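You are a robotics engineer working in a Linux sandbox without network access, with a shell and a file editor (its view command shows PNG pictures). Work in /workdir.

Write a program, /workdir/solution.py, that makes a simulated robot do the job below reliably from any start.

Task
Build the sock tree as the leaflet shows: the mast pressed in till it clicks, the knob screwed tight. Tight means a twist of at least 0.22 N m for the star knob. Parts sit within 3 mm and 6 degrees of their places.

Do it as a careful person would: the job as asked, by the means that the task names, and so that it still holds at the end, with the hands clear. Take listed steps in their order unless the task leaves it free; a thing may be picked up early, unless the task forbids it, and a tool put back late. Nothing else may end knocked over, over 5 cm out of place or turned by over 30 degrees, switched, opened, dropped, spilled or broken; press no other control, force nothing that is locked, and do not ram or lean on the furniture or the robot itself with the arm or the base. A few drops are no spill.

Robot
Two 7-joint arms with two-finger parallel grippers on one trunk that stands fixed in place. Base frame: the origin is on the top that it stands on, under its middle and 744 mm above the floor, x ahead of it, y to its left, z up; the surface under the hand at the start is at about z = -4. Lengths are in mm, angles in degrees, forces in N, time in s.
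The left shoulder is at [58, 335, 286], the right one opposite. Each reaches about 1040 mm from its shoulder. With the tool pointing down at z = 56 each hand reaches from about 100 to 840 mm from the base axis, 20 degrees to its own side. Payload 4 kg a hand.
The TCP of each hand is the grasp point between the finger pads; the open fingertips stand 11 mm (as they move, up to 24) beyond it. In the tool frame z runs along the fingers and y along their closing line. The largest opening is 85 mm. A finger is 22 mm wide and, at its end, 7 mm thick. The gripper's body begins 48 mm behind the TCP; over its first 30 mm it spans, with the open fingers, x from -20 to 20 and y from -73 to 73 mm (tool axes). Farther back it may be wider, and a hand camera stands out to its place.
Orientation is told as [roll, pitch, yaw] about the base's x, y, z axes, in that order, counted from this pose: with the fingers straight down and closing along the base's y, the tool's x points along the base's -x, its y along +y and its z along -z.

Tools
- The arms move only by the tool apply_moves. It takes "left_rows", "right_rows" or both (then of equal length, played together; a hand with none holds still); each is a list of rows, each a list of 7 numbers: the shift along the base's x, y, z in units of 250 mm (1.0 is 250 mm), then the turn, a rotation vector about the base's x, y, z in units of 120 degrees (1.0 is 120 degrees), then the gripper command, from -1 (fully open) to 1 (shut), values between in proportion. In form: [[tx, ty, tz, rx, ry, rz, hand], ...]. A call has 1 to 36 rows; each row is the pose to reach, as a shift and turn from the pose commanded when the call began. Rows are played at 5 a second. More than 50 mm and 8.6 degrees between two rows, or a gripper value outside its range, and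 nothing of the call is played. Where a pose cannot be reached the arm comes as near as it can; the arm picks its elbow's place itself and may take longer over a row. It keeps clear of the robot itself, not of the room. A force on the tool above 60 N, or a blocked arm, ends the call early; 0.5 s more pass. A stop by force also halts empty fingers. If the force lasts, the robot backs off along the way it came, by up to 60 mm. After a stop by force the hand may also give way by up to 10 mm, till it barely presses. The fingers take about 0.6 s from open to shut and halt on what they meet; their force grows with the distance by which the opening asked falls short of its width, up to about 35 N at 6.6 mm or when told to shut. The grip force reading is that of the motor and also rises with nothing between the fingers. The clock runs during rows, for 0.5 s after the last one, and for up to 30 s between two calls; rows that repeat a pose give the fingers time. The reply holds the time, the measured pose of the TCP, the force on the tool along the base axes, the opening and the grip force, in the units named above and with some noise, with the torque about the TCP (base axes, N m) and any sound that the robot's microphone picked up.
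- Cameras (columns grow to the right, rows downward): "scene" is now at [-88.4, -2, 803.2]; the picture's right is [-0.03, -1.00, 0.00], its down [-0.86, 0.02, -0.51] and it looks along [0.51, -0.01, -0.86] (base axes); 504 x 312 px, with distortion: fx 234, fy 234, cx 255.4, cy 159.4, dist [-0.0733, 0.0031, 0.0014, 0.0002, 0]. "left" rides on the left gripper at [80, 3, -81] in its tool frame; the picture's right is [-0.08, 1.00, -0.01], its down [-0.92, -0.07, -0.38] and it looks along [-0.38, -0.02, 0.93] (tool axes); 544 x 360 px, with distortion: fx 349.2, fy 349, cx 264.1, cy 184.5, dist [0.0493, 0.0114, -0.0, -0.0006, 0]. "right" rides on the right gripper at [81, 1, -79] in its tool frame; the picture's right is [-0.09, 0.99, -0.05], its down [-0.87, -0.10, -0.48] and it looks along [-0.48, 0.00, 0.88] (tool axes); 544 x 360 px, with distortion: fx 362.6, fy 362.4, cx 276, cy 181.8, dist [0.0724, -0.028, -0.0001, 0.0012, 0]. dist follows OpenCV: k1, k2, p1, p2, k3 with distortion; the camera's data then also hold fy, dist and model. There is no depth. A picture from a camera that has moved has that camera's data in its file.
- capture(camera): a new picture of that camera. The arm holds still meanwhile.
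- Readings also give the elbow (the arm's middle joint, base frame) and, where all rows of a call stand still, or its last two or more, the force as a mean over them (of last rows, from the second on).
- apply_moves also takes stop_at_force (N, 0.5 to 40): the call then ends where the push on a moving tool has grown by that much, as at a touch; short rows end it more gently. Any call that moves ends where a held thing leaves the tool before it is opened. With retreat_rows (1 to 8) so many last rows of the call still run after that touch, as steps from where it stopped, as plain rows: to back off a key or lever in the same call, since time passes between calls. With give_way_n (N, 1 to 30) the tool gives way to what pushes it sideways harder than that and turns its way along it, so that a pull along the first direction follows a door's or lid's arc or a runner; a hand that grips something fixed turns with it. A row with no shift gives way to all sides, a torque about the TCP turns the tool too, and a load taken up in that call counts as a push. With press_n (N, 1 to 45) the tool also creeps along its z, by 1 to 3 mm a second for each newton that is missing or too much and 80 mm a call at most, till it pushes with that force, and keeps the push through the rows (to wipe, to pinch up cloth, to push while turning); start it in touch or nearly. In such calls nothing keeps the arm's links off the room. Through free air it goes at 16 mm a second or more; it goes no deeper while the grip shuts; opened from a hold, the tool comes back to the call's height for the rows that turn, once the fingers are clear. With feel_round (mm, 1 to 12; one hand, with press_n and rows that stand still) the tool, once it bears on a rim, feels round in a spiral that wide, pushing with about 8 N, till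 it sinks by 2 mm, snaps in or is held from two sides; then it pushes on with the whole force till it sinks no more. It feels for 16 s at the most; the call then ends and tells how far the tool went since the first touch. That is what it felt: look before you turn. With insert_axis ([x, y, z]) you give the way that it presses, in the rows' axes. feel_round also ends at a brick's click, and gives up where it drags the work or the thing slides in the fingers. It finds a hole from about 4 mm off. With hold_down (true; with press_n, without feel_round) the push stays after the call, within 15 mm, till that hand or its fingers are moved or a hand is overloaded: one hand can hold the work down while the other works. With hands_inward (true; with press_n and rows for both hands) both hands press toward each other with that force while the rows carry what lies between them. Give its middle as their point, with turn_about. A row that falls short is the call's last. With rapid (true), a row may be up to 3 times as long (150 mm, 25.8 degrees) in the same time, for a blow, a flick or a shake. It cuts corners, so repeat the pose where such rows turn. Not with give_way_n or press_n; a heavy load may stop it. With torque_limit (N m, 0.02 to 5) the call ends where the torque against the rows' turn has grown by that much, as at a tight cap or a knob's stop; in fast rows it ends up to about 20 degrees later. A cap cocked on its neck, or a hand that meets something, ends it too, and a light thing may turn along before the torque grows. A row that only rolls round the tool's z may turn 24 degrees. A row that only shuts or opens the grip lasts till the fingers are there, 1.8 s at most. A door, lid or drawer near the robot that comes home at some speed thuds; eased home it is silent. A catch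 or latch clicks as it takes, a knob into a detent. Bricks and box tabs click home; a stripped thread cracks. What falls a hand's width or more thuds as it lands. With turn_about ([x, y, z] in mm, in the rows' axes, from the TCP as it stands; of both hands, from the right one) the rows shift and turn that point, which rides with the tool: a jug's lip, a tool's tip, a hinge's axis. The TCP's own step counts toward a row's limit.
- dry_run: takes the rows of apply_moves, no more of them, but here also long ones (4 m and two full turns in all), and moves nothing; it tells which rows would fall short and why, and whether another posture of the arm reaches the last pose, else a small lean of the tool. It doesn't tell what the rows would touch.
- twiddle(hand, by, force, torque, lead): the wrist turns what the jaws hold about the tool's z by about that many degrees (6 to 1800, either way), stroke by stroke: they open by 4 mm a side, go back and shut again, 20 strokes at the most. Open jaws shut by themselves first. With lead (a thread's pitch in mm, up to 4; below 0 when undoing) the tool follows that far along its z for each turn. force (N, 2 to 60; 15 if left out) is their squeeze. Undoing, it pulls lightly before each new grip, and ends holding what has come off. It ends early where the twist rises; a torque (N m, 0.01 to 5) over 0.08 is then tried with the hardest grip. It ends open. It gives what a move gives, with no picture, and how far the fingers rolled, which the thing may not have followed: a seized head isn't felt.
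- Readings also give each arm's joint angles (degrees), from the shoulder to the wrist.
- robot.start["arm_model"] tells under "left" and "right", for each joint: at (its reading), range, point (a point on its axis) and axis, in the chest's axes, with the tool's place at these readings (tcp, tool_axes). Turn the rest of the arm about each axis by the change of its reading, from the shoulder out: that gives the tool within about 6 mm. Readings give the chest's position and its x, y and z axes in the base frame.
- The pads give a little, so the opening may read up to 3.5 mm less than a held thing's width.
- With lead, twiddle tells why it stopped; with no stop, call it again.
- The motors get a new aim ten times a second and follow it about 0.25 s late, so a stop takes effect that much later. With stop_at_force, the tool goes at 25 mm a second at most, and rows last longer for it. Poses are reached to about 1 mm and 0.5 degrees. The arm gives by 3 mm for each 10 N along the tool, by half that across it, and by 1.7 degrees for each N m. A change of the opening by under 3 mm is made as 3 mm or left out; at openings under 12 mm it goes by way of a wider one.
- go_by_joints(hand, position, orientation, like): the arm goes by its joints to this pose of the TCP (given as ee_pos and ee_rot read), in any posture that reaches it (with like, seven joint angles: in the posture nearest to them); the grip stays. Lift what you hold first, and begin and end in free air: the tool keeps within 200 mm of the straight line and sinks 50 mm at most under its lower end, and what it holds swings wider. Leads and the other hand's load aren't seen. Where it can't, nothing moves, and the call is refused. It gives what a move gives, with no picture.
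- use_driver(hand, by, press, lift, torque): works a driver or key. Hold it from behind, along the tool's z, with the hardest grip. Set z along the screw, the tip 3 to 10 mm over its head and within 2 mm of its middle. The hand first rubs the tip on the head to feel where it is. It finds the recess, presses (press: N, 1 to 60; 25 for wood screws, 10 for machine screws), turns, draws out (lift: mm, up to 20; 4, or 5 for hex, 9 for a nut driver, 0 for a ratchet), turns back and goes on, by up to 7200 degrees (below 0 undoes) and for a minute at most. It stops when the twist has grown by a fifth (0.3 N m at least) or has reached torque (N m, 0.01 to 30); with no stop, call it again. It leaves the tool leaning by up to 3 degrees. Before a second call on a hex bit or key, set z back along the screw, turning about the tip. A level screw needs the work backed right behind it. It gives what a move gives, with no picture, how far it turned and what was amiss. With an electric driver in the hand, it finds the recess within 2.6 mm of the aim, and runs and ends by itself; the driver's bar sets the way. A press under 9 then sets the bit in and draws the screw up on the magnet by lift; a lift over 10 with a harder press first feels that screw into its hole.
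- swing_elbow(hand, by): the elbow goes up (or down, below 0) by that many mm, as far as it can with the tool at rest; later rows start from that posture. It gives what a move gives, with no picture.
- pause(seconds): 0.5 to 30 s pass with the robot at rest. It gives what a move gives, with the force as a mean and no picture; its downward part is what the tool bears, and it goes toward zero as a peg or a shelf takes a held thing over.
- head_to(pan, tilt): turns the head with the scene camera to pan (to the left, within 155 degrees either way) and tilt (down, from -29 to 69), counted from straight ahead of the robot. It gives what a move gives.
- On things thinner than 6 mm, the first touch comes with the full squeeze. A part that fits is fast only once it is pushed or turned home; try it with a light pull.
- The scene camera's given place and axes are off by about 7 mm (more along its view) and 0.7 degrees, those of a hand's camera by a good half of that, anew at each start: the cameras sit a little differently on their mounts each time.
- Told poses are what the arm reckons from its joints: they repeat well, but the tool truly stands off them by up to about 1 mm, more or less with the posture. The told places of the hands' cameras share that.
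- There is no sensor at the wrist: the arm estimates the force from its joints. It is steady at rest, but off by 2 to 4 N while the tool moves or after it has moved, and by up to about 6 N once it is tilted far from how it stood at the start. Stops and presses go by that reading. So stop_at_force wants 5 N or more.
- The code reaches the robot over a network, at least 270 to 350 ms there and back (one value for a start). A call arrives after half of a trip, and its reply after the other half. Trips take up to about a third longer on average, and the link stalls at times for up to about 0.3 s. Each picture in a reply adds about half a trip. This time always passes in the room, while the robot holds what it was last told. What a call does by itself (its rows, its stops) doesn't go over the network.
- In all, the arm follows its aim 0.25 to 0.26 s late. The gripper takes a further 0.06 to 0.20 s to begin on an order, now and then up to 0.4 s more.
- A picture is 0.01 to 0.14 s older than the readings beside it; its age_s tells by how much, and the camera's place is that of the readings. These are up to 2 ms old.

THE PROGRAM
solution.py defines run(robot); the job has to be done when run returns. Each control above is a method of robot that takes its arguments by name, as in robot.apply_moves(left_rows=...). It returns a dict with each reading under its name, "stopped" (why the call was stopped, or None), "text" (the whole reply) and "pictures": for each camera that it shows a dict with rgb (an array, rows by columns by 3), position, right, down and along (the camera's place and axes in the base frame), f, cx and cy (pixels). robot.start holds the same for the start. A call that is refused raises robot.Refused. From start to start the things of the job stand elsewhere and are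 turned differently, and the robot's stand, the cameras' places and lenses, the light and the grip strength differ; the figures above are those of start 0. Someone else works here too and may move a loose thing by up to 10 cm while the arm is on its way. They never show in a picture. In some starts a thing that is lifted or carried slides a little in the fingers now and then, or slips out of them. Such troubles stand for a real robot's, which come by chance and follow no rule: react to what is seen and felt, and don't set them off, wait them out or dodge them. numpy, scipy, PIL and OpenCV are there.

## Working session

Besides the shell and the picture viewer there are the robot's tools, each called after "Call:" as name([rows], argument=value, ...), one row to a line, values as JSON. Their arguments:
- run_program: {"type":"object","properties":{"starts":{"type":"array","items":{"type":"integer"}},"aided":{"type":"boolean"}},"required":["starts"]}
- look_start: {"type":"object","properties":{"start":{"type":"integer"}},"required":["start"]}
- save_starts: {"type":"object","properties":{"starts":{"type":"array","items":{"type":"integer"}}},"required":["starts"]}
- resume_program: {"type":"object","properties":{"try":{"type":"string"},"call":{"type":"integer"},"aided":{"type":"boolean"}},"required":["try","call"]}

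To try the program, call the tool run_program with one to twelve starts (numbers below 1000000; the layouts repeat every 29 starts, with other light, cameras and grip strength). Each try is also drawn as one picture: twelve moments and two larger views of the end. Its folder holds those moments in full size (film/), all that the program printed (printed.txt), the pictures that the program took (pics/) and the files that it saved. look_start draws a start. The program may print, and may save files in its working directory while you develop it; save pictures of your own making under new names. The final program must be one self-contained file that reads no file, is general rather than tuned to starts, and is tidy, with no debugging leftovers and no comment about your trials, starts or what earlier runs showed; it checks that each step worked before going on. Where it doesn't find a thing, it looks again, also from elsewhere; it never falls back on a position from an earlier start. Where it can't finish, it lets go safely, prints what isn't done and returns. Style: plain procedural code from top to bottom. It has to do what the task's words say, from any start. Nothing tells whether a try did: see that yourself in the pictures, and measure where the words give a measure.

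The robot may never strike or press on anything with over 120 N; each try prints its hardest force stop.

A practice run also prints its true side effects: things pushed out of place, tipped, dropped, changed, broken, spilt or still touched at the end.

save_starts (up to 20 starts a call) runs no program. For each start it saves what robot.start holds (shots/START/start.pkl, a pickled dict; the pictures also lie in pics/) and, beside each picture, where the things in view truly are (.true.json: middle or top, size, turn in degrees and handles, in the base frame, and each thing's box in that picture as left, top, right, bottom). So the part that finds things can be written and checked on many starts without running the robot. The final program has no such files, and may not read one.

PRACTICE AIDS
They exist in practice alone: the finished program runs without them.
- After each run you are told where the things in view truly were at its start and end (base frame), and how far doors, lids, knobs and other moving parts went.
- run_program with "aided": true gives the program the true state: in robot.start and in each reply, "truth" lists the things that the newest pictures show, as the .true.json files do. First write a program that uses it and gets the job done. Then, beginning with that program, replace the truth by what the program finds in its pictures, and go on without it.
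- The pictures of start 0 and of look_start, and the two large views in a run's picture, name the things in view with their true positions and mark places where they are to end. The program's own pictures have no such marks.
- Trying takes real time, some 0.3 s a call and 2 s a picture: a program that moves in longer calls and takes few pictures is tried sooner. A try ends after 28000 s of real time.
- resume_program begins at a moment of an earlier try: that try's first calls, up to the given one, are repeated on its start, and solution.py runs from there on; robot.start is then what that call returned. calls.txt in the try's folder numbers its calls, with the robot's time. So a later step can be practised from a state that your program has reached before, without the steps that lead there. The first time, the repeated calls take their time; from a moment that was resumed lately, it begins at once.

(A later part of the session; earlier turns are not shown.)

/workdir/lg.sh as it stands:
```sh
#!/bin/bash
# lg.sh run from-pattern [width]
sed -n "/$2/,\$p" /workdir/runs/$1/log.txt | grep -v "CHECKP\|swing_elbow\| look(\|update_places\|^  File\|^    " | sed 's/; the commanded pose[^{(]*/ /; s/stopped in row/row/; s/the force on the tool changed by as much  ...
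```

Call:
run_program(starts=[202,203,207,122,123,124,125,126,127,128,129,130], aided=true)

```text
start 202: the program ran to its end; ended at 1341 s after 440 calls; force stops 0; side effects: none; picture: runs/034_start202/film.png
truly, at the start (base frame, mm): square hub middle [209.0, 122.0, 10.0], turned -157.0 degrees; drying arm middle [741.0, -293.0, -4.0], turned -159.0 degrees; drying arm middle [752.0, -82.0, -2.0], turned -136.0 degrees; drying arm middle [558.0, 67.0, 4.0], turned -83.0 degrees; drying arm middle [474.0, -139.0, 4.0], turned 22.0 degrees; clamp disc middle [319.0, 154.0, 7.0], turned 35.0 degrees; wooden mast middle [366.0, 114.0, 16.0], turned -146.0 degrees; star knob middle [358.0, 298.0, 9.0], turned 16.0 degrees; sock tree leaflet middle [232.0, -188.0, 123.0], turned 127.0 degrees; sock tree foot middle [440.0, -31.0, 20.0], turned 127.0 degrees; sock tree board middle [463.0, -13.0, 5.0], turned 127.0 degrees
truly, at the end (base frame, mm): square hub middle [440.0, -31.0, 186.0], turned -140.0 degrees; drying arm middle [491.0, -92.0, 200.0], turned -50.0 degrees; drying arm middle [390.0, 31.0, 200.0], turned 130.0 degrees; drying arm middle [502.0, 20.0, 200.0], turned 40.0 degrees; drying arm middle [379.0, -81.0, 200.0], turned -140.0 degrees; clamp disc middle [441.0, -31.0, 218.0], turned 35.0 degrees; wooden mast middle [440.0, -31.0, 124.0], turned 37.0 degrees; star knob middle [440.0, -31.0, 237.0], turned -15.0 degrees; canning lid middle [698.0, -707.0, 206.0], turned -153.0 degrees; canning lid middle [618.0, -767.0, 206.0], turned -153.0 degrees; new plum jam jar middle [698.0, -707.0, 149.0], turned -153.0 degrees; new apple sauce jar middle [618.0, -767.0, 149.0], turned -153.0 degrees; empty can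 middle [544.0, -810.0, 154.0], turned -133.0 degrees; empty can middle [484.0, -855.0, 154.0], turned -173.0 degrees
Trying again: the arm slipped out.
Trying again: the arm slipped out.
Trying again: the arm has slid in the fingers.
Trying again: the arm slipped out.
The sock tree is built.
calls 440 views 157 cpu 303 t 1340.8

start 203: the program ran to its end; ended at 1277 s after 396 calls; force stops 0; side effects: none; picture: runs/034_start203/film.png
truly, at the start (base frame, mm): square hub middle [191.0, 72.0, 17.0], turned 134.0 degrees; drying arm middle [778.0, -155.0, 14.0], turned -8.0 degrees; drying arm middle [672.0, -101.0, 29.0], turned -119.0 degrees; drying arm middle [586.0, -52.0, 11.0], turned 58.0 degrees; drying arm middle [612.0, -83.0, 29.0], turned 50.0 degrees; clamp disc middle [109.0, 105.0, 14.0], turned -104.0 degrees; wooden mast middle [324.0, 105.0, 23.0], turned -126.0 degrees; star knob middle [256.0, 240.0, 16.0], turned -41.0 degrees; sock tree leaflet middle [249.0, -208.0, 129.0], turned 140.0 degrees; sock tree board middle [460.0, 17.0, 11.0], turned 147.0 degrees; sock tree foot middle [445.0, -7.0, 27.0], turned 147.0 degrees
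truly, at the end (base frame, mm): square hub middle [445.0, -6.0, 200.0], turned -34.0 degrees; drying arm middle [491.0, 62.0, 215.0], turned 56.0 degrees; drying arm middle [513.0, -53.0, 215.0], turned -34.0 degrees; drying arm middle [376.0, 40.0, 215.0], turned 146.0 degrees; drying arm middle [398.0, -75.0, 215.0], turned -124.0 degrees; clamp disc middle [444.0, -7.0, 233.0], turned -116.0 degrees; wooden mast middle [445.0, -7.0, 135.0], turned 56.0 degrees; star knob middle [445.0, -7.0, 253.0], turned -84.0 degrees; sock tree leaflet middle [249.0, -208.0, 129.0], turned 140.0 degrees; empty can middle [805.0, -707.0, 154.0], turned -113.0 degrees; empty can middle [763.0, -769.0, 154.0], turned -153.0 degrees
Trying again: the knob slipped out.
Trying again: the knob slipped out.
Trying again: the knob cannot be made out in the fingers.
The sock tree is built.
calls 396 views 147 cpu 521 t 1277.2

start 207: the program ran to its end; ended at 1114 s after 362 calls; force stops 0; side effects: none; picture: runs/034_start207/film.png
truly, at the start (base frame, mm): square hub middle [346.0, 267.0, 19.0], turned -30.0 degrees; drying arm middle [745.0, -307.0, 10.0], turned 80.0 degrees; drying arm middle [668.0, -330.0, 17.0], turned -74.0 degrees; drying arm middle [598.0, -20.0, 13.0], turned 153.0 degrees; drying arm middle [750.0, -82.0, 4.0], turned -161.0 degrees; clamp disc middle [243.0, 136.0, 16.0], turned -42.0 degrees; wooden mast middle [359.0, 107.0, 25.0], turned -146.0 degrees; star knob middle [154.0, 184.0, 18.0], turned 173.0 degrees; sock tree leaflet middle [239.0, -204.0, 131.0], turned 129.0 degrees; sock tree foot middle [441.0, -41.0, 31.0], turned 129.0 degrees; sock tree board middle [465.0, -22.0, 13.0], turned 129.0 degrees
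truly, at the end (base frame, mm): square hub middle [441.0, -41.0, 219.0], turned -52.0 degrees; drying arm middle [513.0, 14.0, 235.0], turned 38.0 degrees; drying arm middle [370.0, -96.0, 235.0], turned -142.0 degrees; drying arm middle [386.0, 30.0, 235.0], turned 128.0 degrees; drying arm middle [496.0, -112.0, 235.0], turned -53.0 degrees; clamp disc middle [442.0, -41.0, 254.0], turned -42.0 degrees; wooden mast middle [441.0, -41.0, 148.0], turned 39.0 degrees; star knob middle [441.0, -41.0, 276.0], turned -93.0 degrees; canning lid middle [644.0, -770.0, 212.0], turned -151.0 degrees; new apple sauce jar middle [644.0, -770.0, 156.0], turned -151.0 degrees; empty can middle [572.0, -816.0, 162.0], turned -131.0 degrees; new plum jam jar middle [753.0, -701.0, 156.0], turned -139.0 degrees; empty can middle [514.0, -863.0, 162.0], turned -171.0 degrees; sock tree leaflet middle [239.0, -204.0, 131.0], turned 129.0 degrees
truly, parts that move: jar sealer head slides from 0 (shut) to 34 (open) mm: 0.2 at the start, 0.2 to 0.2 on the way, 0.2 at the end; jar sealer pump slides from 0 (shut) to 38 (open) mm: -0 at the start, -0 to -0 on the way, -0 at the end
Trying again: the arm did not come between the fingers.
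Trying again: the arm did not come between the fingers.
The sock tree is built.
calls 362 views 138 cpu 281 t 1114.3

start 122: the program ran to its end; ended at 1255 s after 413 calls; force stops 0; side effects: none; picture: runs/034_start122/film.png
truly, at the start (base frame, mm): square hub middle [244.0, 118.0, 15.0], turned -143.0 degrees; drying arm middle [764.0, -126.0, 10.0], turned 168.0 degrees; drying arm middle [755.0, -253.0, 8.0], turned -18.0 degrees; drying arm middle [486.0, 152.0, 10.0], turned -72.0 degrees; drying arm middle [587.0, -177.0, 27.0], turned -133.0 degrees; clamp disc middle [194.0, 36.0, 12.0], turned -139.0 degrees; wooden mast middle [321.0, 73.0, 20.0], turned 52.0 degrees; star knob middle [308.0, 181.0, 14.0], turned 11.0 degrees; sock tree foot middle [449.0, -51.0, 25.0], turned 141.0 degrees; sock tree board middle [468.0, -29.0, 10.0], turned 141.0 degrees; sock tree leaflet middle [229.0, -209.0, 128.0], turned 138.0 degrees
truly, at the end (base frame, mm): square hub middle [450.0, -51.0, 188.0], turned -130.0 degrees; drying arm middle [500.0, 8.0, 201.0], turned 50.0 degrees; drying arm middle [509.0, -101.0, 201.0], turned -40.0 degrees; drying arm middle [390.0, -1.0, 201.0], turned 140.0 degrees; drying arm middle [400.0, -111.0, 201.0], turned -130.0 degrees; clamp disc middle [450.0, -51.0, 219.0], turned -146.0 degrees; wooden mast middle [450.0, -51.0, 127.0], turned 50.0 degrees; star knob middle [450.0, -51.0, 237.0], turned 94.0 degrees; empty can middle [734.0, -784.0, 157.0], turned -119.0 degrees; sock tree leaflet middle [229.0, -209.0, 128.0], turned 138.0 degrees; canning lid middle [859.0, -647.0, 198.0], turned -139.0 degrees; new apple sauce jar middle [796.0, -725.0, 148.0], turned -139.0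 degrees
truly, parts that move: jar sealer head slides from 0 (shut) to 38 (open) mm: 0.3 at the start, 0.3 to 0.3 on the way, 0.3 at the end; jar sealer pump slides from 0 (shut) to 43 (open) mm: -0 at the start, -0 to -0 on the way, -0 at the end
Trying again: the arm slipped out.
Trying again: the arm slipped out.
The sock tree is built.
calls 413 views 148 cpu 299 t 1254.5

start 123: the program ran to its end; ended at 1198 s after 386 calls; force stops 0; side effects: none; picture: runs/034_start123/film.png
truly, at the start (base frame, mm): square hub middle [765.0, -190.0, 12.0], turned 7.0 degrees; drying arm middle [174.0, -180.0, 6.0], turned 7.0 degrees; drying arm middle [267.0, -331.0, 6.0], turned 95.0 degrees; drying arm middle [357.0, -253.0, 6.0], turned 170.0 degrees; drying arm middle [329.0, -343.0, 3.0], turned 89.0 degrees; clamp disc middle [777.0, 8.0, 9.0], turned -142.0 degrees; wooden mast middle [659.0, -110.0, 18.0], turned 97.0 degrees; star knob middle [678.0, 57.0, 8.0], turned -165.0 degrees; sock tree leaflet middle [528.0, 163.0, 124.0], turned 4.0 degrees; sock tree foot middle [500.0, -120.0, 23.0], turned 7.0 degrees; sock tree board middle [503.0, -149.0, 6.0], turned 7.0 degrees
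truly, at the end (base frame, mm): square hub middle [500.0, -120.0, 207.0], turned 97.0 degrees; drying arm middle [587.0, -110.0, 222.0], turned 7.0 degrees; drying arm middle [413.0, -130.0, 222.0], turned -174.0 degrees; drying arm middle [490.0, -33.0, 222.0], turned 97.0 degrees; drying arm middle [510.0, -208.0, 222.0], turned -83.0 degrees; clamp disc middle [500.0, -121.0, 242.0], turned -137.0 degrees; wooden mast middle [500.0, -120.0, 138.0], turned -84.0 degrees; star knob middle [500.0, -120.0, 263.0], turned 6.0 degrees; orange t-shirt middle [339.0, 621.0, 23.0], its own corners (two of the hem, then the upper outer ends) [[329.0, 638.0, 12.0], [326.0, 617.0, -8.0], [402.0, 610.0, -8.0], [239.0, 584.0, -2.0]], the middle of its top edge [343.0, 559.0, -8.0], 19% lying open; sock tree leaflet middle [528.0, 163.0, 124.0], turned 4.0 degrees
The sock tree is built.
calls 386 views 138 cpu 277 t 1197.4

start 124: the program ran to its end; ended at 1335 s after 401 calls; force stops 0; side effects: none; picture: runs/034_start124/film.png
truly, at the start (base frame, mm): square hub middle [332.0, 285.0, 12.0], turned -13.0 degrees; drying arm middle [649.0, -367.0, 10.0], turned -62.0 degrees; drying arm middle [603.0, -251.0, 25.0], turned -9.0 degrees; drying arm middle [681.0, -21.0, 7.0], turned 98.0 degrees; drying arm middle [578.0, -127.0, 7.0], turned 66.0 degrees; clamp disc middle [482.0, 310.0, 10.0], turned -14.0 degrees; wooden mast middle [496.0, 154.0, 19.0], turned -175.0 degrees; star knob middle [608.0, 275.0, 12.0], turned 85.0 degrees; sock tree foot middle [501.0, -6.0, 24.0], turned 97.0 degrees; sock tree board middle [530.0, -2.0, 7.0], turned 97.0 degrees; sock tree leaflet middle [206.0, -22.0, 125.0], turned 97.0 degrees
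truly, at the end (base frame, mm): square hub middle [501.0, -6.0, 204.0], turned 6.0 degrees; drying arm middle [509.0, -91.0, 219.0], turned -84.0 degrees; drying arm middle [586.0, 4.0, 219.0], turned 6.0 degrees; drying arm middle [492.0, 80.0, 219.0], turned 96.0 degrees; drying arm middle [415.0, -15.0, 219.0], turned -174.0 degrees; clamp disc middle [501.0, -5.0, 238.0], turned -12.0 degrees; wooden mast middle [501.0, -6.0, 136.0], turned -84.0 degrees; star knob middle [501.0, -6.0, 259.0], turned 59.0 degrees; canning lid middle [377.0, -694.0, 195.0], turned -175.0 degrees; new plum jam jar middle [377.0, -694.0, 144.0], turned -175.0 degrees; canning lid middle [287.0, -732.0, 195.0], turned 177.0 degrees; jar sealer head middle [656.0, -778.0, 282.0], slid to 0.2 (shut 0.0, open 37.0); new apple sauce jar middle [287.0, -732.0, 144.0], turned 177.0 degrees; jar sealer middle [612.0, -793.0, 224.0], turned -173.0 degrees; empty can middle [202.0, -733.0, 155.0], turned -163.0 degrees
truly, parts that move: jar sealer head slides from 0 (shut) to 37 (open) mm: 0.2 at the start, 0.2 to 0.2 on the way, 0.2 at the end
Trying again: the arm slipped out.
Trying again: the other hand cannot see the arm.
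Trying again: the other hand cannot see the arm.
The sock tree is built.
calls 401 views 143 cpu 411 t 1334.4

start 125: the program ran to its end; ended at 1166 s after 378 calls; force stops 0; side effects: none; picture: runs/034_start125/film.png
truly, at the start (base frame, mm): square hub middle [446.0, 164.0, 18.0], turned 17.0 degrees; drying arm middle [717.0, -473.0, 9.0], turned 104.0 degrees; drying arm middle [709.0, -185.0, 13.0], turned -54.0 degrees; drying arm middle [629.0, -308.0, 30.0], turned -164.0 degrees; drying arm middle [627.0, -240.0, 30.0], turned 8.0 degrees; clamp disc middle [396.0, 237.0, 12.0], turned -137.0 degrees; wooden mast middle [588.0, 90.0, 23.0], turned 6.0 degrees; star knob middle [667.0, 177.0, 17.0], turned -109.0 degrees; sock tree leaflet middle [287.0, -202.0, 131.0], turned 89.0 degrees; sock tree foot middle [566.0, -74.0, 29.0], turned 96.0 degrees; sock tree board middle [594.0, -72.0, 13.0], turned 96.0 degrees
truly, at the end (base frame, mm): square hub middle [566.0, -74.0, 201.0], turned 4.0 degrees; drying arm middle [561.0, 8.0, 215.0], turned 94.0 degrees; drying arm middle [648.0, -69.0, 215.0], turned 4.0 degrees; drying arm middle [571.0, -156.0, 215.0], turned -86.0 degrees; drying arm middle [484.0, -80.0, 215.0], turned -176.0 degrees; clamp disc middle [566.0, -74.0, 233.0], turned -135.0 degrees; wooden mast middle [566.0, -74.0, 136.0], turned 6.0 degrees; star knob middle [566.0, -74.0, 253.0], turned 150.0 degrees; new apple sauce jar middle [335.0, -796.0, 152.0], turned 176.0 degrees; sock tree leaflet middle [287.0, -202.0, 131.0], turned 89.0 degrees; empty can middle [250.0, -795.0, 157.0], turned -164.0 degrees; jar sealer head middle [706.0, -849.0, 299.0], slid to 0.3 (shut 0.0, open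 39.0)
truly, parts that move: jar sealer pump slides from 0 (shut) to 43 (open) mm: -0 at the start, -0 to -0 on the way, -0 at the end; jar sealer head slides from 0 (shut) to 39 (open) mm: 0.3 at the start, 0.3 to 0.3 on the way, 0.3 at the end
Trying again: the arm did not come between the fingers.
The sock tree is built.
calls 378 views 137 cpu 303 t 1165.8

start 126: the program ran to its end; ended at 1051 s after 362 calls; force stops 0; side effects: none; picture: runs/034_start126/film.png
truly, at the start (base frame, mm): square hub middle [483.0, 315.0, 16.0], turned -23.0 degrees; drying arm middle [531.0, -357.0, 11.0], turned 68.0 degrees; drying arm middle [548.0, -159.0, 28.0], turned -37.0 degrees; drying arm middle [553.0, -256.0, 29.0], turned 167.0 degrees; drying arm middle [665.0, -246.0, 11.0], turned 75.0 degrees; clamp disc middle [665.0, 264.0, 14.0], turned -60.0 degrees; wooden mast middle [576.0, 129.0, 21.0], turned -3.0 degrees; star knob middle [669.0, 186.0, 15.0], turned 159.0 degrees; sock tree leaflet middle [242.0, -43.0, 129.0], turned 80.0 degrees; sock tree foot middle [535.0, -19.0, 26.0], turned 87.0 degrees; sock tree board middle [564.0, -21.0, 12.0], turned 87.0 degrees
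truly, at the end (base frame, mm): square hub middle [536.0, -20.0, 188.0], turned 86.0 degrees; drying arm middle [530.0, -97.0, 201.0], turned -94.0 degrees; drying arm middle [613.0, -25.0, 201.0], turned -4.0 degrees; drying arm middle [458.0, -14.0, 201.0], turned 176.0 degrees; drying arm middle [541.0, 57.0, 201.0], turned 86.0 degrees; clamp disc middle [535.0, -20.0, 218.0], turned -66.0 degrees; wooden mast middle [535.0, -19.0, 127.0], turned -4.0 degrees; star knob middle [535.0, -19.0, 237.0], turned -104.0 degrees; canning lid middle [316.0, -689.0, 211.0], turned -160.0 degrees; new plum jam jar middle [316.0, -689.0, 155.0], turned -160.0 degrees; jar sealer head middle [558.0, -806.0, 296.0], slid to 0.3 (shut 0.0, open 38.0); jar sealer middle [509.0, -814.0, 235.0], turned 177.0 degrees; empty can middle [115.0, -684.0, 156.0], turned -173.0 degrees; new apple sauce jar middle [154.0, -741.0, 155.0], turned 142.0 degrees
truly, parts that move: jar sealer head slides from 0 (shut) to 38 (open) mm: 0.3 at the start, 0.3 to 0.3 on the way, 0.3 at the end; jar sealer pump slides from 0 (shut) to 43 (open) mm: -0 at the start, -0 to -0 on the way, -0 at the end
The sock tree is built.
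calls 362 views 134 cpu 254 t 1050.5

start 127: the program ran to its end; ended at 727 s after 268 calls; force stops 0; side effects: none; picture: runs/034_start127/film.png
truly, at the start (base frame, mm): square hub middle [431.0, 319.0, 19.0], turned 85.0 degrees; drying arm middle [607.0, -288.0, 13.0], turned -92.0 degrees; drying arm middle [641.0, -202.0, 31.0], turned 146.0 degrees; drying arm middle [733.0, -54.0, 13.0], turned 82.0 degrees; drying arm middle [646.0, -299.0, 13.0], turned 114.0 degrees; clamp disc middle [576.0, 299.0, 16.0], turned 80.0 degrees; wooden mast middle [526.0, 194.0, 25.0], turned 116.0 degrees; star knob middle [359.0, 216.0, 11.0], turned -76.0 degrees; sock tree foot middle [535.0, 24.0, 29.0], turned 100.0 degrees; sock tree board middle [564.0, 30.0, 14.0], turned 100.0 degrees; sock tree leaflet middle [250.0, -48.0, 132.0], turned 106.0 degrees
truly, at the end (base frame, mm): square hub middle [535.0, 24.0, 190.0], turned -170.0 degrees; drying arm middle [547.0, -52.0, 201.0], turned -80.0 degrees; drying arm middle [520.0, 100.0, 201.0], turned 100.0 degrees; drying arm middle [458.0, 11.0, 198.0], turned -170.0 degrees; drying arm middle [594.0, -92.0, 13.0], turned 169.0 degrees; clamp disc middle [576.0, 299.0, 16.0], turned 80.0 degrees; wooden mast middle [535.0, 24.0, 129.0], turned -80.0 degrees; star knob middle [359.0, 216.0, 11.0], turned -76.0 degrees; canning lid middle [439.0, -688.0, 203.0], turned -167.0 degrees; new plum jam jar middle [439.0, -688.0, 152.0], turned -167.0 degrees; canning lid middle [363.0, -713.0, 203.0], turned -180.0 degrees; new apple sauce jar middle [363.0, -713.0, 152.0], turned -180.0 degrees; jar sealer pump middle [621.0, -790.0, 268.0], slid to -0.0 (shut 0.0, open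 43.0); empty can middle [278.0, -719.0, 157.0], turned -160.0 degrees; jar sealer head middle [737.0, -737.0, 302.0], slid to 0.3 (shut 0.0, open 39.0); jar sealer middle [691.0, -755.0, 240.0], turned -170.0 degrees
truly, parts that move: jar sealer pump slides from 0 (shut) to 43 (open) mm: -0 at the start, -0 to -0 on the way, -0 at the end; jar sealer head slides from 0 (shut) to 39 (open) mm: 0.3 at the start, 0.3 to 0.3 on the way, 0.3 at the end
Trying again: the arm cannot be brought over the tree.
Trying again: the arm cannot be brought over the tree.
Trying again: the arm cannot be brought over the tree.
Trying again: the arm cannot be brought over the tree.
Trying again: the arm cannot be brought over the tree.
Trying again: the arm cannot be brought over the tree.
Trying again: the arm cannot be brought over the tree.
Stopped: the arm cannot be brought over the tree. Not done: fit arm 4, fit disc, fit knob, screw the knob tight.
calls 268 views 97 cpu 741 t 726.9

start 128: the program ran to its end; ended at 1110 s after 372 calls; force stops 0; side effects: none; picture: runs/034_start128/film.png
truly, at the start (base frame, mm): square hub middle [419.0, 205.0, 12.0], turned -21.0 degrees; drying arm middle [665.0, -496.0, 2.0], turned 124.0 degrees; drying arm middle [655.0, -219.0, 24.0], turned -129.0 degrees; drying arm middle [589.0, -299.0, 24.0], turned -6.0 degrees; drying arm middle [677.0, -115.0, 7.0], turned -110.0 degrees; clamp disc middle [480.0, 256.0, 9.0], turned -104.0 degrees; wooden mast middle [564.0, 92.0, 17.0], turned 4.0 degrees; star knob middle [645.0, 146.0, 11.0], turned 140.0 degrees; sock tree leaflet middle [292.0, -215.0, 125.0], turned 87.0 degrees; sock tree foot middle [560.0, -79.0, 23.0], turned 94.0 degrees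; sock tree board middle [589.0, -77.0, 7.0], turned 94.0 degrees
truly, at the end (base frame, mm): square hub middle [560.0, -79.0, 194.0], turned 4.0 degrees; drying arm middle [565.0, -160.0, 208.0], turned -87.0 degrees; drying arm middle [555.0, 3.0, 208.0], turned 93.0 degrees; drying arm middle [642.0, -74.0, 208.0], turned 4.0 degrees; drying arm middle [478.0, -84.0, 208.0], turned -177.0 degrees; clamp disc middle [561.0, -78.0, 226.0], turned -108.0 degrees; wooden mast middle [560.0, -79.0, 129.0], turned -86.0 degrees; star knob middle [560.0, -79.0, 246.0], turned -63.0 degrees; new plum jam jar middle [409.0, -786.0, 150.0], turned 174.0 degrees; new apple sauce jar middle [309.0, -793.0, 150.0], turned 174.0 degrees; sock tree leaflet middle [292.0, -215.0, 125.0], turned 87.0 degrees; jar sealer head middle [672.0, -859.0, 266.0], slid to 0.2 (shut 0.0, open 34.0); empty can middle [224.0, -790.0, 151.0], turned -166.0 degrees; jar sealer pump middle [567.0, -894.0, 237.0], slid to -0.0 (shut 0.0, open 37.0)
truly, parts that move: jar sealer head slides from 0 (shut) to 34 (open) mm: 0.2 at the start, 0.2 to 0.2 on the way, 0.2 at the end; jar sealer pump slides from 0 (shut) to 37 (open) mm: -0 at the start, -0 to -0 on the way, -0 at the end
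Trying again: the knob has been moved.
The sock tree is built.
calls 372 views 137 cpu 286 t 1110.3

start 129: the program ran to its end; ended at 1197 s after 395 calls; force stops 0; side effects: none; picture: runs/034_start129/film.png
truly, at the start (base frame, mm): square hub middle [608.0, 178.0, 18.0], turned 163.0 degrees; drying arm middle [667.0, -367.0, 13.0], turned 75.0 degrees; drying arm middle [701.0, -129.0, 13.0], turned 80.0 degrees; drying arm middle [593.0, -268.0, 20.0], turned 79.0 degrees; drying arm middle [741.0, -134.0, 7.0], turned 92.0 degrees; clamp disc middle [446.0, 167.0, 16.0], turned -98.0 degrees; wooden mast middle [584.0, 103.0, 24.0], turned 176.0 degrees; star knob middle [534.0, 187.0, 18.0], turned 161.0 degrees; sock tree leaflet middle [301.0, -139.0, 131.0], turned 85.0 degrees; sock tree foot middle [553.0, -59.0, 29.0], turned 89.0 degrees; sock tree board middle [581.0, -60.0, 13.0], turned 89.0 degrees
truly, at the end (base frame, mm): square hub middle [554.0, -59.0, 195.0], turned -90.0 degrees; drying arm middle [634.0, -60.0, 209.0], turned 0.0 degrees; drying arm middle [474.0, -58.0, 209.0], turned 179.0 degrees; drying arm middle [555.0, 20.0, 209.0], turned 90.0 degrees; drying arm middle [554.0, -139.0, 209.0], turned -90.0 degrees; clamp disc middle [555.0, -59.0, 227.0], turned -103.0 degrees; wooden mast middle [554.0, -59.0, 133.0], turned -91.0 degrees; star knob middle [554.0, -59.0, 246.0], turned 1.0 degrees; canning lid middle [343.0, -802.0, 203.0], turned -152.0 degrees; canning lid middle [235.0, -747.0, 203.0], turned 169.0 degrees; jar sealer head middle [595.0, -846.0, 292.0], slid to 0.3 (shut 0.0, open 37.0); new plum jam jar middle [343.0, -802.0, 152.0], turned -152.0 degrees; new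 apple sauce jar middle [235.0, -747.0, 152.0], turned 169.0 degrees; jar sealer middle [548.0, -854.0, 233.0], turned 179.0 degrees; empty can middle [151.0, -735.0, 160.0], turned -171.0 degrees
truly, parts that move: jar sealer pump slides from 0 (shut) to 42 (open) mm: -0 at the start, -0 to -0 on the way, -0 at the end; jar sealer head slides from 0 (shut) to 37 (open) mm: 0.3 at the start, 0.3 to 0.3 on the way, 0.3 at the end
Trying again: the arm did not come between the fingers.
Trying again: the disc slipped out.
The sock tree is built.
calls 395 views 145 cpu 284 t 1196.9

start 130: the program ran to its end; ended at 1148 s after 384 calls; force stops 0; side effects: none; picture: runs/034_start130/film.png
truly, at the start (base frame, mm): square hub middle [126.0, 70.0, 17.0], turned -31.0 degrees; drying arm middle [609.0, 103.0, 2.0], turned 162.0 degrees; drying arm middle [614.0, -175.0, 14.0], turned 134.0 degrees; drying arm middle [663.0, -44.0, 17.0], turned 42.0 degrees; drying arm middle [636.0, -300.0, 14.0], turned 39.0 degrees; clamp disc middle [180.0, 160.0, 17.0], turned -142.0 degrees; wooden mast middle [314.0, 122.0, 24.0], turned 46.0 degrees; star knob middle [296.0, 214.0, 19.0], turned -172.0 degrees; sock tree leaflet middle [242.0, -213.0, 132.0], turned 135.0 degrees; sock tree foot middle [426.0, -26.0, 31.0], turned 135.0 degrees; sock tree board middle [445.0, -7.0, 14.0], turned 135.0 degrees
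truly, at the end (base frame, mm): square hub middle [426.0, -26.0, 212.0], turned -135.0 degrees; drying arm middle [366.0, 35.0, 227.0], turned 135.0 degrees; drying arm middle [488.0, 34.0, 227.0], turned 44.0 degrees; drying arm middle [365.0, -87.0, 227.0], turned -135.0 degrees; drying arm middle [487.0, -88.0, 227.0], turned -45.0 degrees; clamp disc middle [426.0, -26.0, 246.0], turned -158.0 degrees; wooden mast middle [426.0, -26.0, 144.0], turned 45.0 degrees; star knob middle [426.0, -26.0, 267.0], turned 109.0 degrees; canning lid middle [707.0, -730.0, 207.0], turned -145.0 degrees; canning lid middle [807.0, -622.0, 207.0], turned 172.0 degrees; empty can middle [640.0, -783.0, 158.0], turned -125.0 degrees; new apple sauce jar middle [707.0, -730.0, 154.0], turned -145.0 degrees; new plum jam jar middle [807.0, -622.0, 154.0], turned 172.0 degrees; empty can middle [588.0, -837.0, 158.0], turned -165.0 degrees; sock tree leaflet middle [242.0, -213.0, 132.0], turned 135.0 degrees
Trying again: the mast slipped out.
Trying again: the arm slipped out.
The sock tree is built.
calls 384 views 142 cpu 286 t 1147.5
```

```bash
cd /workdir && grep -n "TROUBLE" runs/034_start127/log.txt | head -3; ./lg.sh 034_start127 '^\[21[0-9] ' 230 | awk '/TRAVEL FAILED/{c++; if(c>4) next} !/TRAVEL FAILED/{c=0} {print}' | head -70
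```

```text
296:[264 t681]  TROUBLE the arm cannot be brought over the tree
306:[264 t681]  TROUBLE the arm cannot be brought over the tree
339:[264 t681]  TROUBLE the arm cannot be brought over the tree
[210 t546]   see_held(right, [view80, view81]) -> None 3s
[210 t546]      seat 0.14 d [ 0.8  0.2 -2.7] [-0.   0.4  0.2] c [ 596.3 -211.8  140.9] ([596.0, -210.0, 140.0], -169.0, 53)
[211 t552]   grasp(left, arm 2, {..}, <[ 629.7 -192.8  161.2] z[  5 -75 -66] x[100  -1   9]>)
[212 t552]    > apply_moves {'stop_at_force': 9} STOP: None  ([629.0, -193.2, 160.7], 'F', [1.2, -2.0, 1.8], 'M', [0.52, 0.17, -0.04], 'w', 27.1)
[213 t557]    shut 10.9 28.8 [0.2, -1.8, 1.4]
[213 t557]   -> True
[213 t557]   let_go(right)
[215 t560]  -> True
[219 t569]  insert(left, 0, view82)
[219 t569]   look_on(left, <[537.9   6.9 201.8] z[  0   0 100] x[ 19 -98   0]>)
[222 t576]    TRAVEL FAILED travel(right, <[436.1 -28.4 296.2] z[ 88  16 -44] x[15 79 60]>) [ -2.5  23.1 -29.7  74.5  11.3  85.3  32.7] None
[224 t584]   -> True
[226 t584]   see_tree([hub], [537.9   6.9 210.9], [view82, view84]) -> None 
[226 t584]      tree 0.63 d [0.2 0.5 0.2] [-1.1]
[226 t584]   see_held(left, [view84, view85]) -> None 3s
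[226 t584]      seat 0.29 d [ 0.2  0.8 -1.1] [-0.   0.4  0.1] c [549.7 -50.5 274.1] ([549.0, -51.0, 274.0], -79.0, 0)
[228 t590]   > apply_moves {'stop_at_force': 7} STOP: None  ([540.4, -11.9, 243.9], 'F', [-0.7, -1.7, 0.8], 'M', [0.29, -0.27, 0.04], 'w', 10.9)
[230 t593]   see_tree([hub], [537.9   6.9 210.9], [view82, view86]) -> None 
[230 t593]      tree 0.57 d [0.1 0.1 0.2] [0.1]
[230 t593]   see_held(left, [view86, view87]) -> None 3s
[230 t593]      seat 0.35 d [-0.  -0.1 -0.6] [-0.  -0.1  0.1] c [547.7 -51.2 229.6] ([547.0, -51.0, 229.0], -80.0, 0)
[232 t598]   > apply_moves {'stop_at_force': 7} STOP: None  ([540.6, -10.7, 239.8], 'F', [-0.1, -2.3, 1.5], 'M', [0.56, 0.07, 0.1], 'w', 10.9)
[232 t600]   lower(left, <[540.8 -11.7 218.6] z[  4 -26 -96] x[-16  95 -26]>, 3)
[233 t600]    > apply_moves {'stop_at_force': 6} STOP: None  ([541.4, -11.1, 218.4], 'F', [-0.3, -1.5, 5.1], 'M', [0.44, -0.05, 0.17], 'w', 10.9)
[235 t604]   see_held(left, [view88, view89]) -> None 
[235 t604]      seat 0.38 d [ 0.1 -0.1  0.3] [0.  0.1 0. ] c [548.9 -50.3 203.9] ([548.0, -51.0, 203.0], -80.0, 0)
[235 t604]   astray(<[538.6   8.1 201.8] z[  0   0 100] x[ 17 -98   0]>, <[538.2   7.5 202.2] z[  0   0 100] x[ 17 -99   0]>) -> [0.86, 0.13] 
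[235 t604]  let_go(left)
[237 t611]  check_built(arm 2, <[538.2   7.5 202.2] z[  0   0 100] x[ 17 -99   0]>)
[239 t611]   astray(<[537.9   7.  202.7] z[  0  -5 100] x[ 17 -98  -5]>, <[538.2   7.5 202.2] z[  0   0 100] x[ 17 -99   0]>) -> [0.79, 2.74] 
[239 t611]      inplace arm 2 0.55 True
[239 t611] build(arm)
[239 t611]  locate(arm 4)
[245 t631]    detect(arm, [view92, view93], [<[ 667.4 -353.4   12.3] z[91 40  2] x[-40  91  -1]>]) -> [[0.46, <[ 668.3 -354.3   13.3] z[91 41 -5] x[-41  91   0]>]] 4s
[245 t631]  options 339 [('12.70', 'right', '[ -0.   -0.  -12.5]', '200.00'), ('12.79', 'right', '[ -0.   -0.  -12.5]', '200.00'), ('12.97', 'right', '[ -0.   -0.  -12.5]', '200.00')]
[248 t642]  ends_borne(arm 4, <[ 668.4 -354.5   13.3] z[91 41 -5] x[-41  91   0]>, view94) -> True 
[248 t642]  unmoved(arm 4, view94) -> True 
[248 t642]  grasp(right, arm 4, {..}, <[ 652.7 -361.3   34.8] z[ 19   9 -98] x[89 40 21]>)
[249 t642]   > apply_moves {'stop_at_force': 9} STOP: None  ([653.3, -360.8, 34.1], 'F', [-0.9, 2.3, 1.6], 'M', [-0.41, -0.2, -0.19], 'w', 31.7)
[250 t648]   shut 9.2 28.2 [-0.7, 2.4, 1.9]
[250 t648]  -> True
[251 t648]  ends_borne(arm 4, <[ 669.  -354.    12.9] z[91 41 -4] x[-41  91   1]>, view95) -> True 
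[252 t651]  hand_over(right, list22)
[258 t664]   see_held(right, [view96, view97]) -> None 3s
[258 t664]      seat 0.08 d [ 0.6  0.2 -1.6] [-0.1 -0.6  0.1] c [594.  -97.6 146.1] ([593.0, -96.0, 145.0], 169.0, 51)
[259 t670]   grasp(left, arm 4, {..}, <[632.7 -85.2 163.3] z[ -9 -80 -59] x[ 98 -18   8]>)
[260 t670]    > apply_moves {'stop_at_force': 9} STOP: None  ([633.1, -85.3, 164.2], 'F', [0.1, -1.2, 2.5], 'M', [0.32, -0.11, 0.08], 'w', 26.7)
[261 t674]    shut 11.2 28.9 [1.5, -0.2, 1.9]
[261 t674]   -> True
[261 t674]   let_go(right)
[263 t678]  -> True
[264 t681]  TRAVEL FAILED travel(left, <[542.6  63.2 309.1] z[   0    0 -100] x[-99 -17   0]>, <[574.5  31.4 297.1] z[   0    0 -100] x[-99 -17   0]>) [ 22.2  58.1  14.9  63.7 -72.2  72.8  30.9] None
[264 t681]  TRAVEL FAILED travel(left, <[574.5  76.4 309.1] z[   0    0 -100] x[-99 -17   0]>, <[574.5  31.4 297.1] z[   0    0 -100] x[-99 -17   0]>) [ 22.2  58.1  14.9  63.7 -72.2  72.8  30.9] None
[264 t681]  TRAVEL FAILED travel(left, <[574.5 -13.6 309.1] z[   0    0 -100] x[-99 -17   0]>, <[574.5  31.4 297.1] z[   0    0 -100] x[-99 -17   0]>) [ 22.2  58.1  14.9  63.7 -72.2  72.8  30.9] None
[264 t681]  TROUBLE the arm cannot be brought over the tree
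[264 t681] build(arm)
[264 t681]  TRAVEL FAILED travel(left, <[542.6  63.2 309.1] z[   0    0 -100] x[-99 -17   0]>, <[574.5  31.4 297.1] z[   0    0 -100] x[-99 -17   0]>) [ 22.2  58.1  14.9  63.7 -72.2  72.8  30.9] None
[264 t681]  TRAVEL FAILED travel(left, <[574.5  76.4 309.1] z[   0    0 -100] x[-99 -17   0]>, <[574.5  31.4 297.1] z[   0    0 -100] x[-99 -17   0]>) [ 22.2  58.1  14.9  63.7 -72.2  72.8  30.9] None
[264 t681]  TRAVEL FAILED travel(left, <[574.5 -13.6 309.1] z[   0    0 -100] x[-99 -17   0]>, <[574.5  31.4 297.1] z[   0    0 -100] x[-99 -17   0]>) [ 22.2  58.1  14.9  63.7 -72.2  72.8  30.9] None
[264 t681]  TROUBLE the arm cannot be brought over the tree
[264 t681] build(arm)
[264 t681]  put_down(left)
[264 t681]   TRAVEL FAILED travel(left, <[ 487.8 -130.1   85. ] z[ -1  15 -99] x[-4 99 15]>, <[ 487.8 -130.1   50. ] z[ -1  15 -99] x[-4 99 15]>) [ 22.2  58.1  14.9  63.7 -72.2  72.8  30.9] None
[264 t681]   TRAVEL FAILED travel(left, <[435.2 106.7  85. ] z[  1 -15 -99] x[  4 -99  15]>, <[435.2 106.7  50. ] z[  1 -15 -99] x[  4 -99  15]>) [ 22.2  58.1  14.9  63.7 -72.2  72.8  30.9] None
[264 t681]   TRAVEL FAILED travel(left, <[439.2  85.   85. ] z[  1 -15 -99] x[  4 -99  15]>, <[439.2  85.   50. ] z[  1 -15 -99] x[  4 -99  15]>) [ 22.2  58.1  14.9  63.7 -72.2  72.8  30.9] None
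[264 t681]   TRAVEL FAILED travel(left, <[434.  225.1  85. ] z[ -7 -13 -99] x[-46 -88  15]>, <[434.  225.1  50. ] z[ -7 -13 -99] x[-46 -88  15]>) [ 22.2  58.1  14.9  63.7 -72.2  72.8  30.9] None
[264 t681]  -> False
[264 t681]  TRAVEL FAILED travel(left, <[542.6  63.2 309.1] z[   0    0 -100] x[-99 -17   0]>, <[574.5  31.4 297.1] z[   0    0 -100] x[-99 -17   0]>) [ 22.2  58.1  14.9  63.7 -72.2  72.8  30.9] None
[264 t681]  TRAVEL FAILED travel(left, <[574.5  76.4 309.1] z[   0    0 -100] x[-99 -17   0]>, <[574.5  31.4 297.1] z[   0    0 -100] x[-99 -17   0]>) [ 22.2  58.1  14.9  63.7 -72.2  72.8  30.9] None
[264 t681]  TRAVEL FAILED travel(left, <[574.5 -13.6 309.1] z[   0    0 -100] x[-99 -17   0]>, <[574.5  31.4 297.1] z[   0    0 -100] x[-99 -17   0]>) [ 22.2  58.1  14.9  63.7 -72.2  72.8  30.9] None
```

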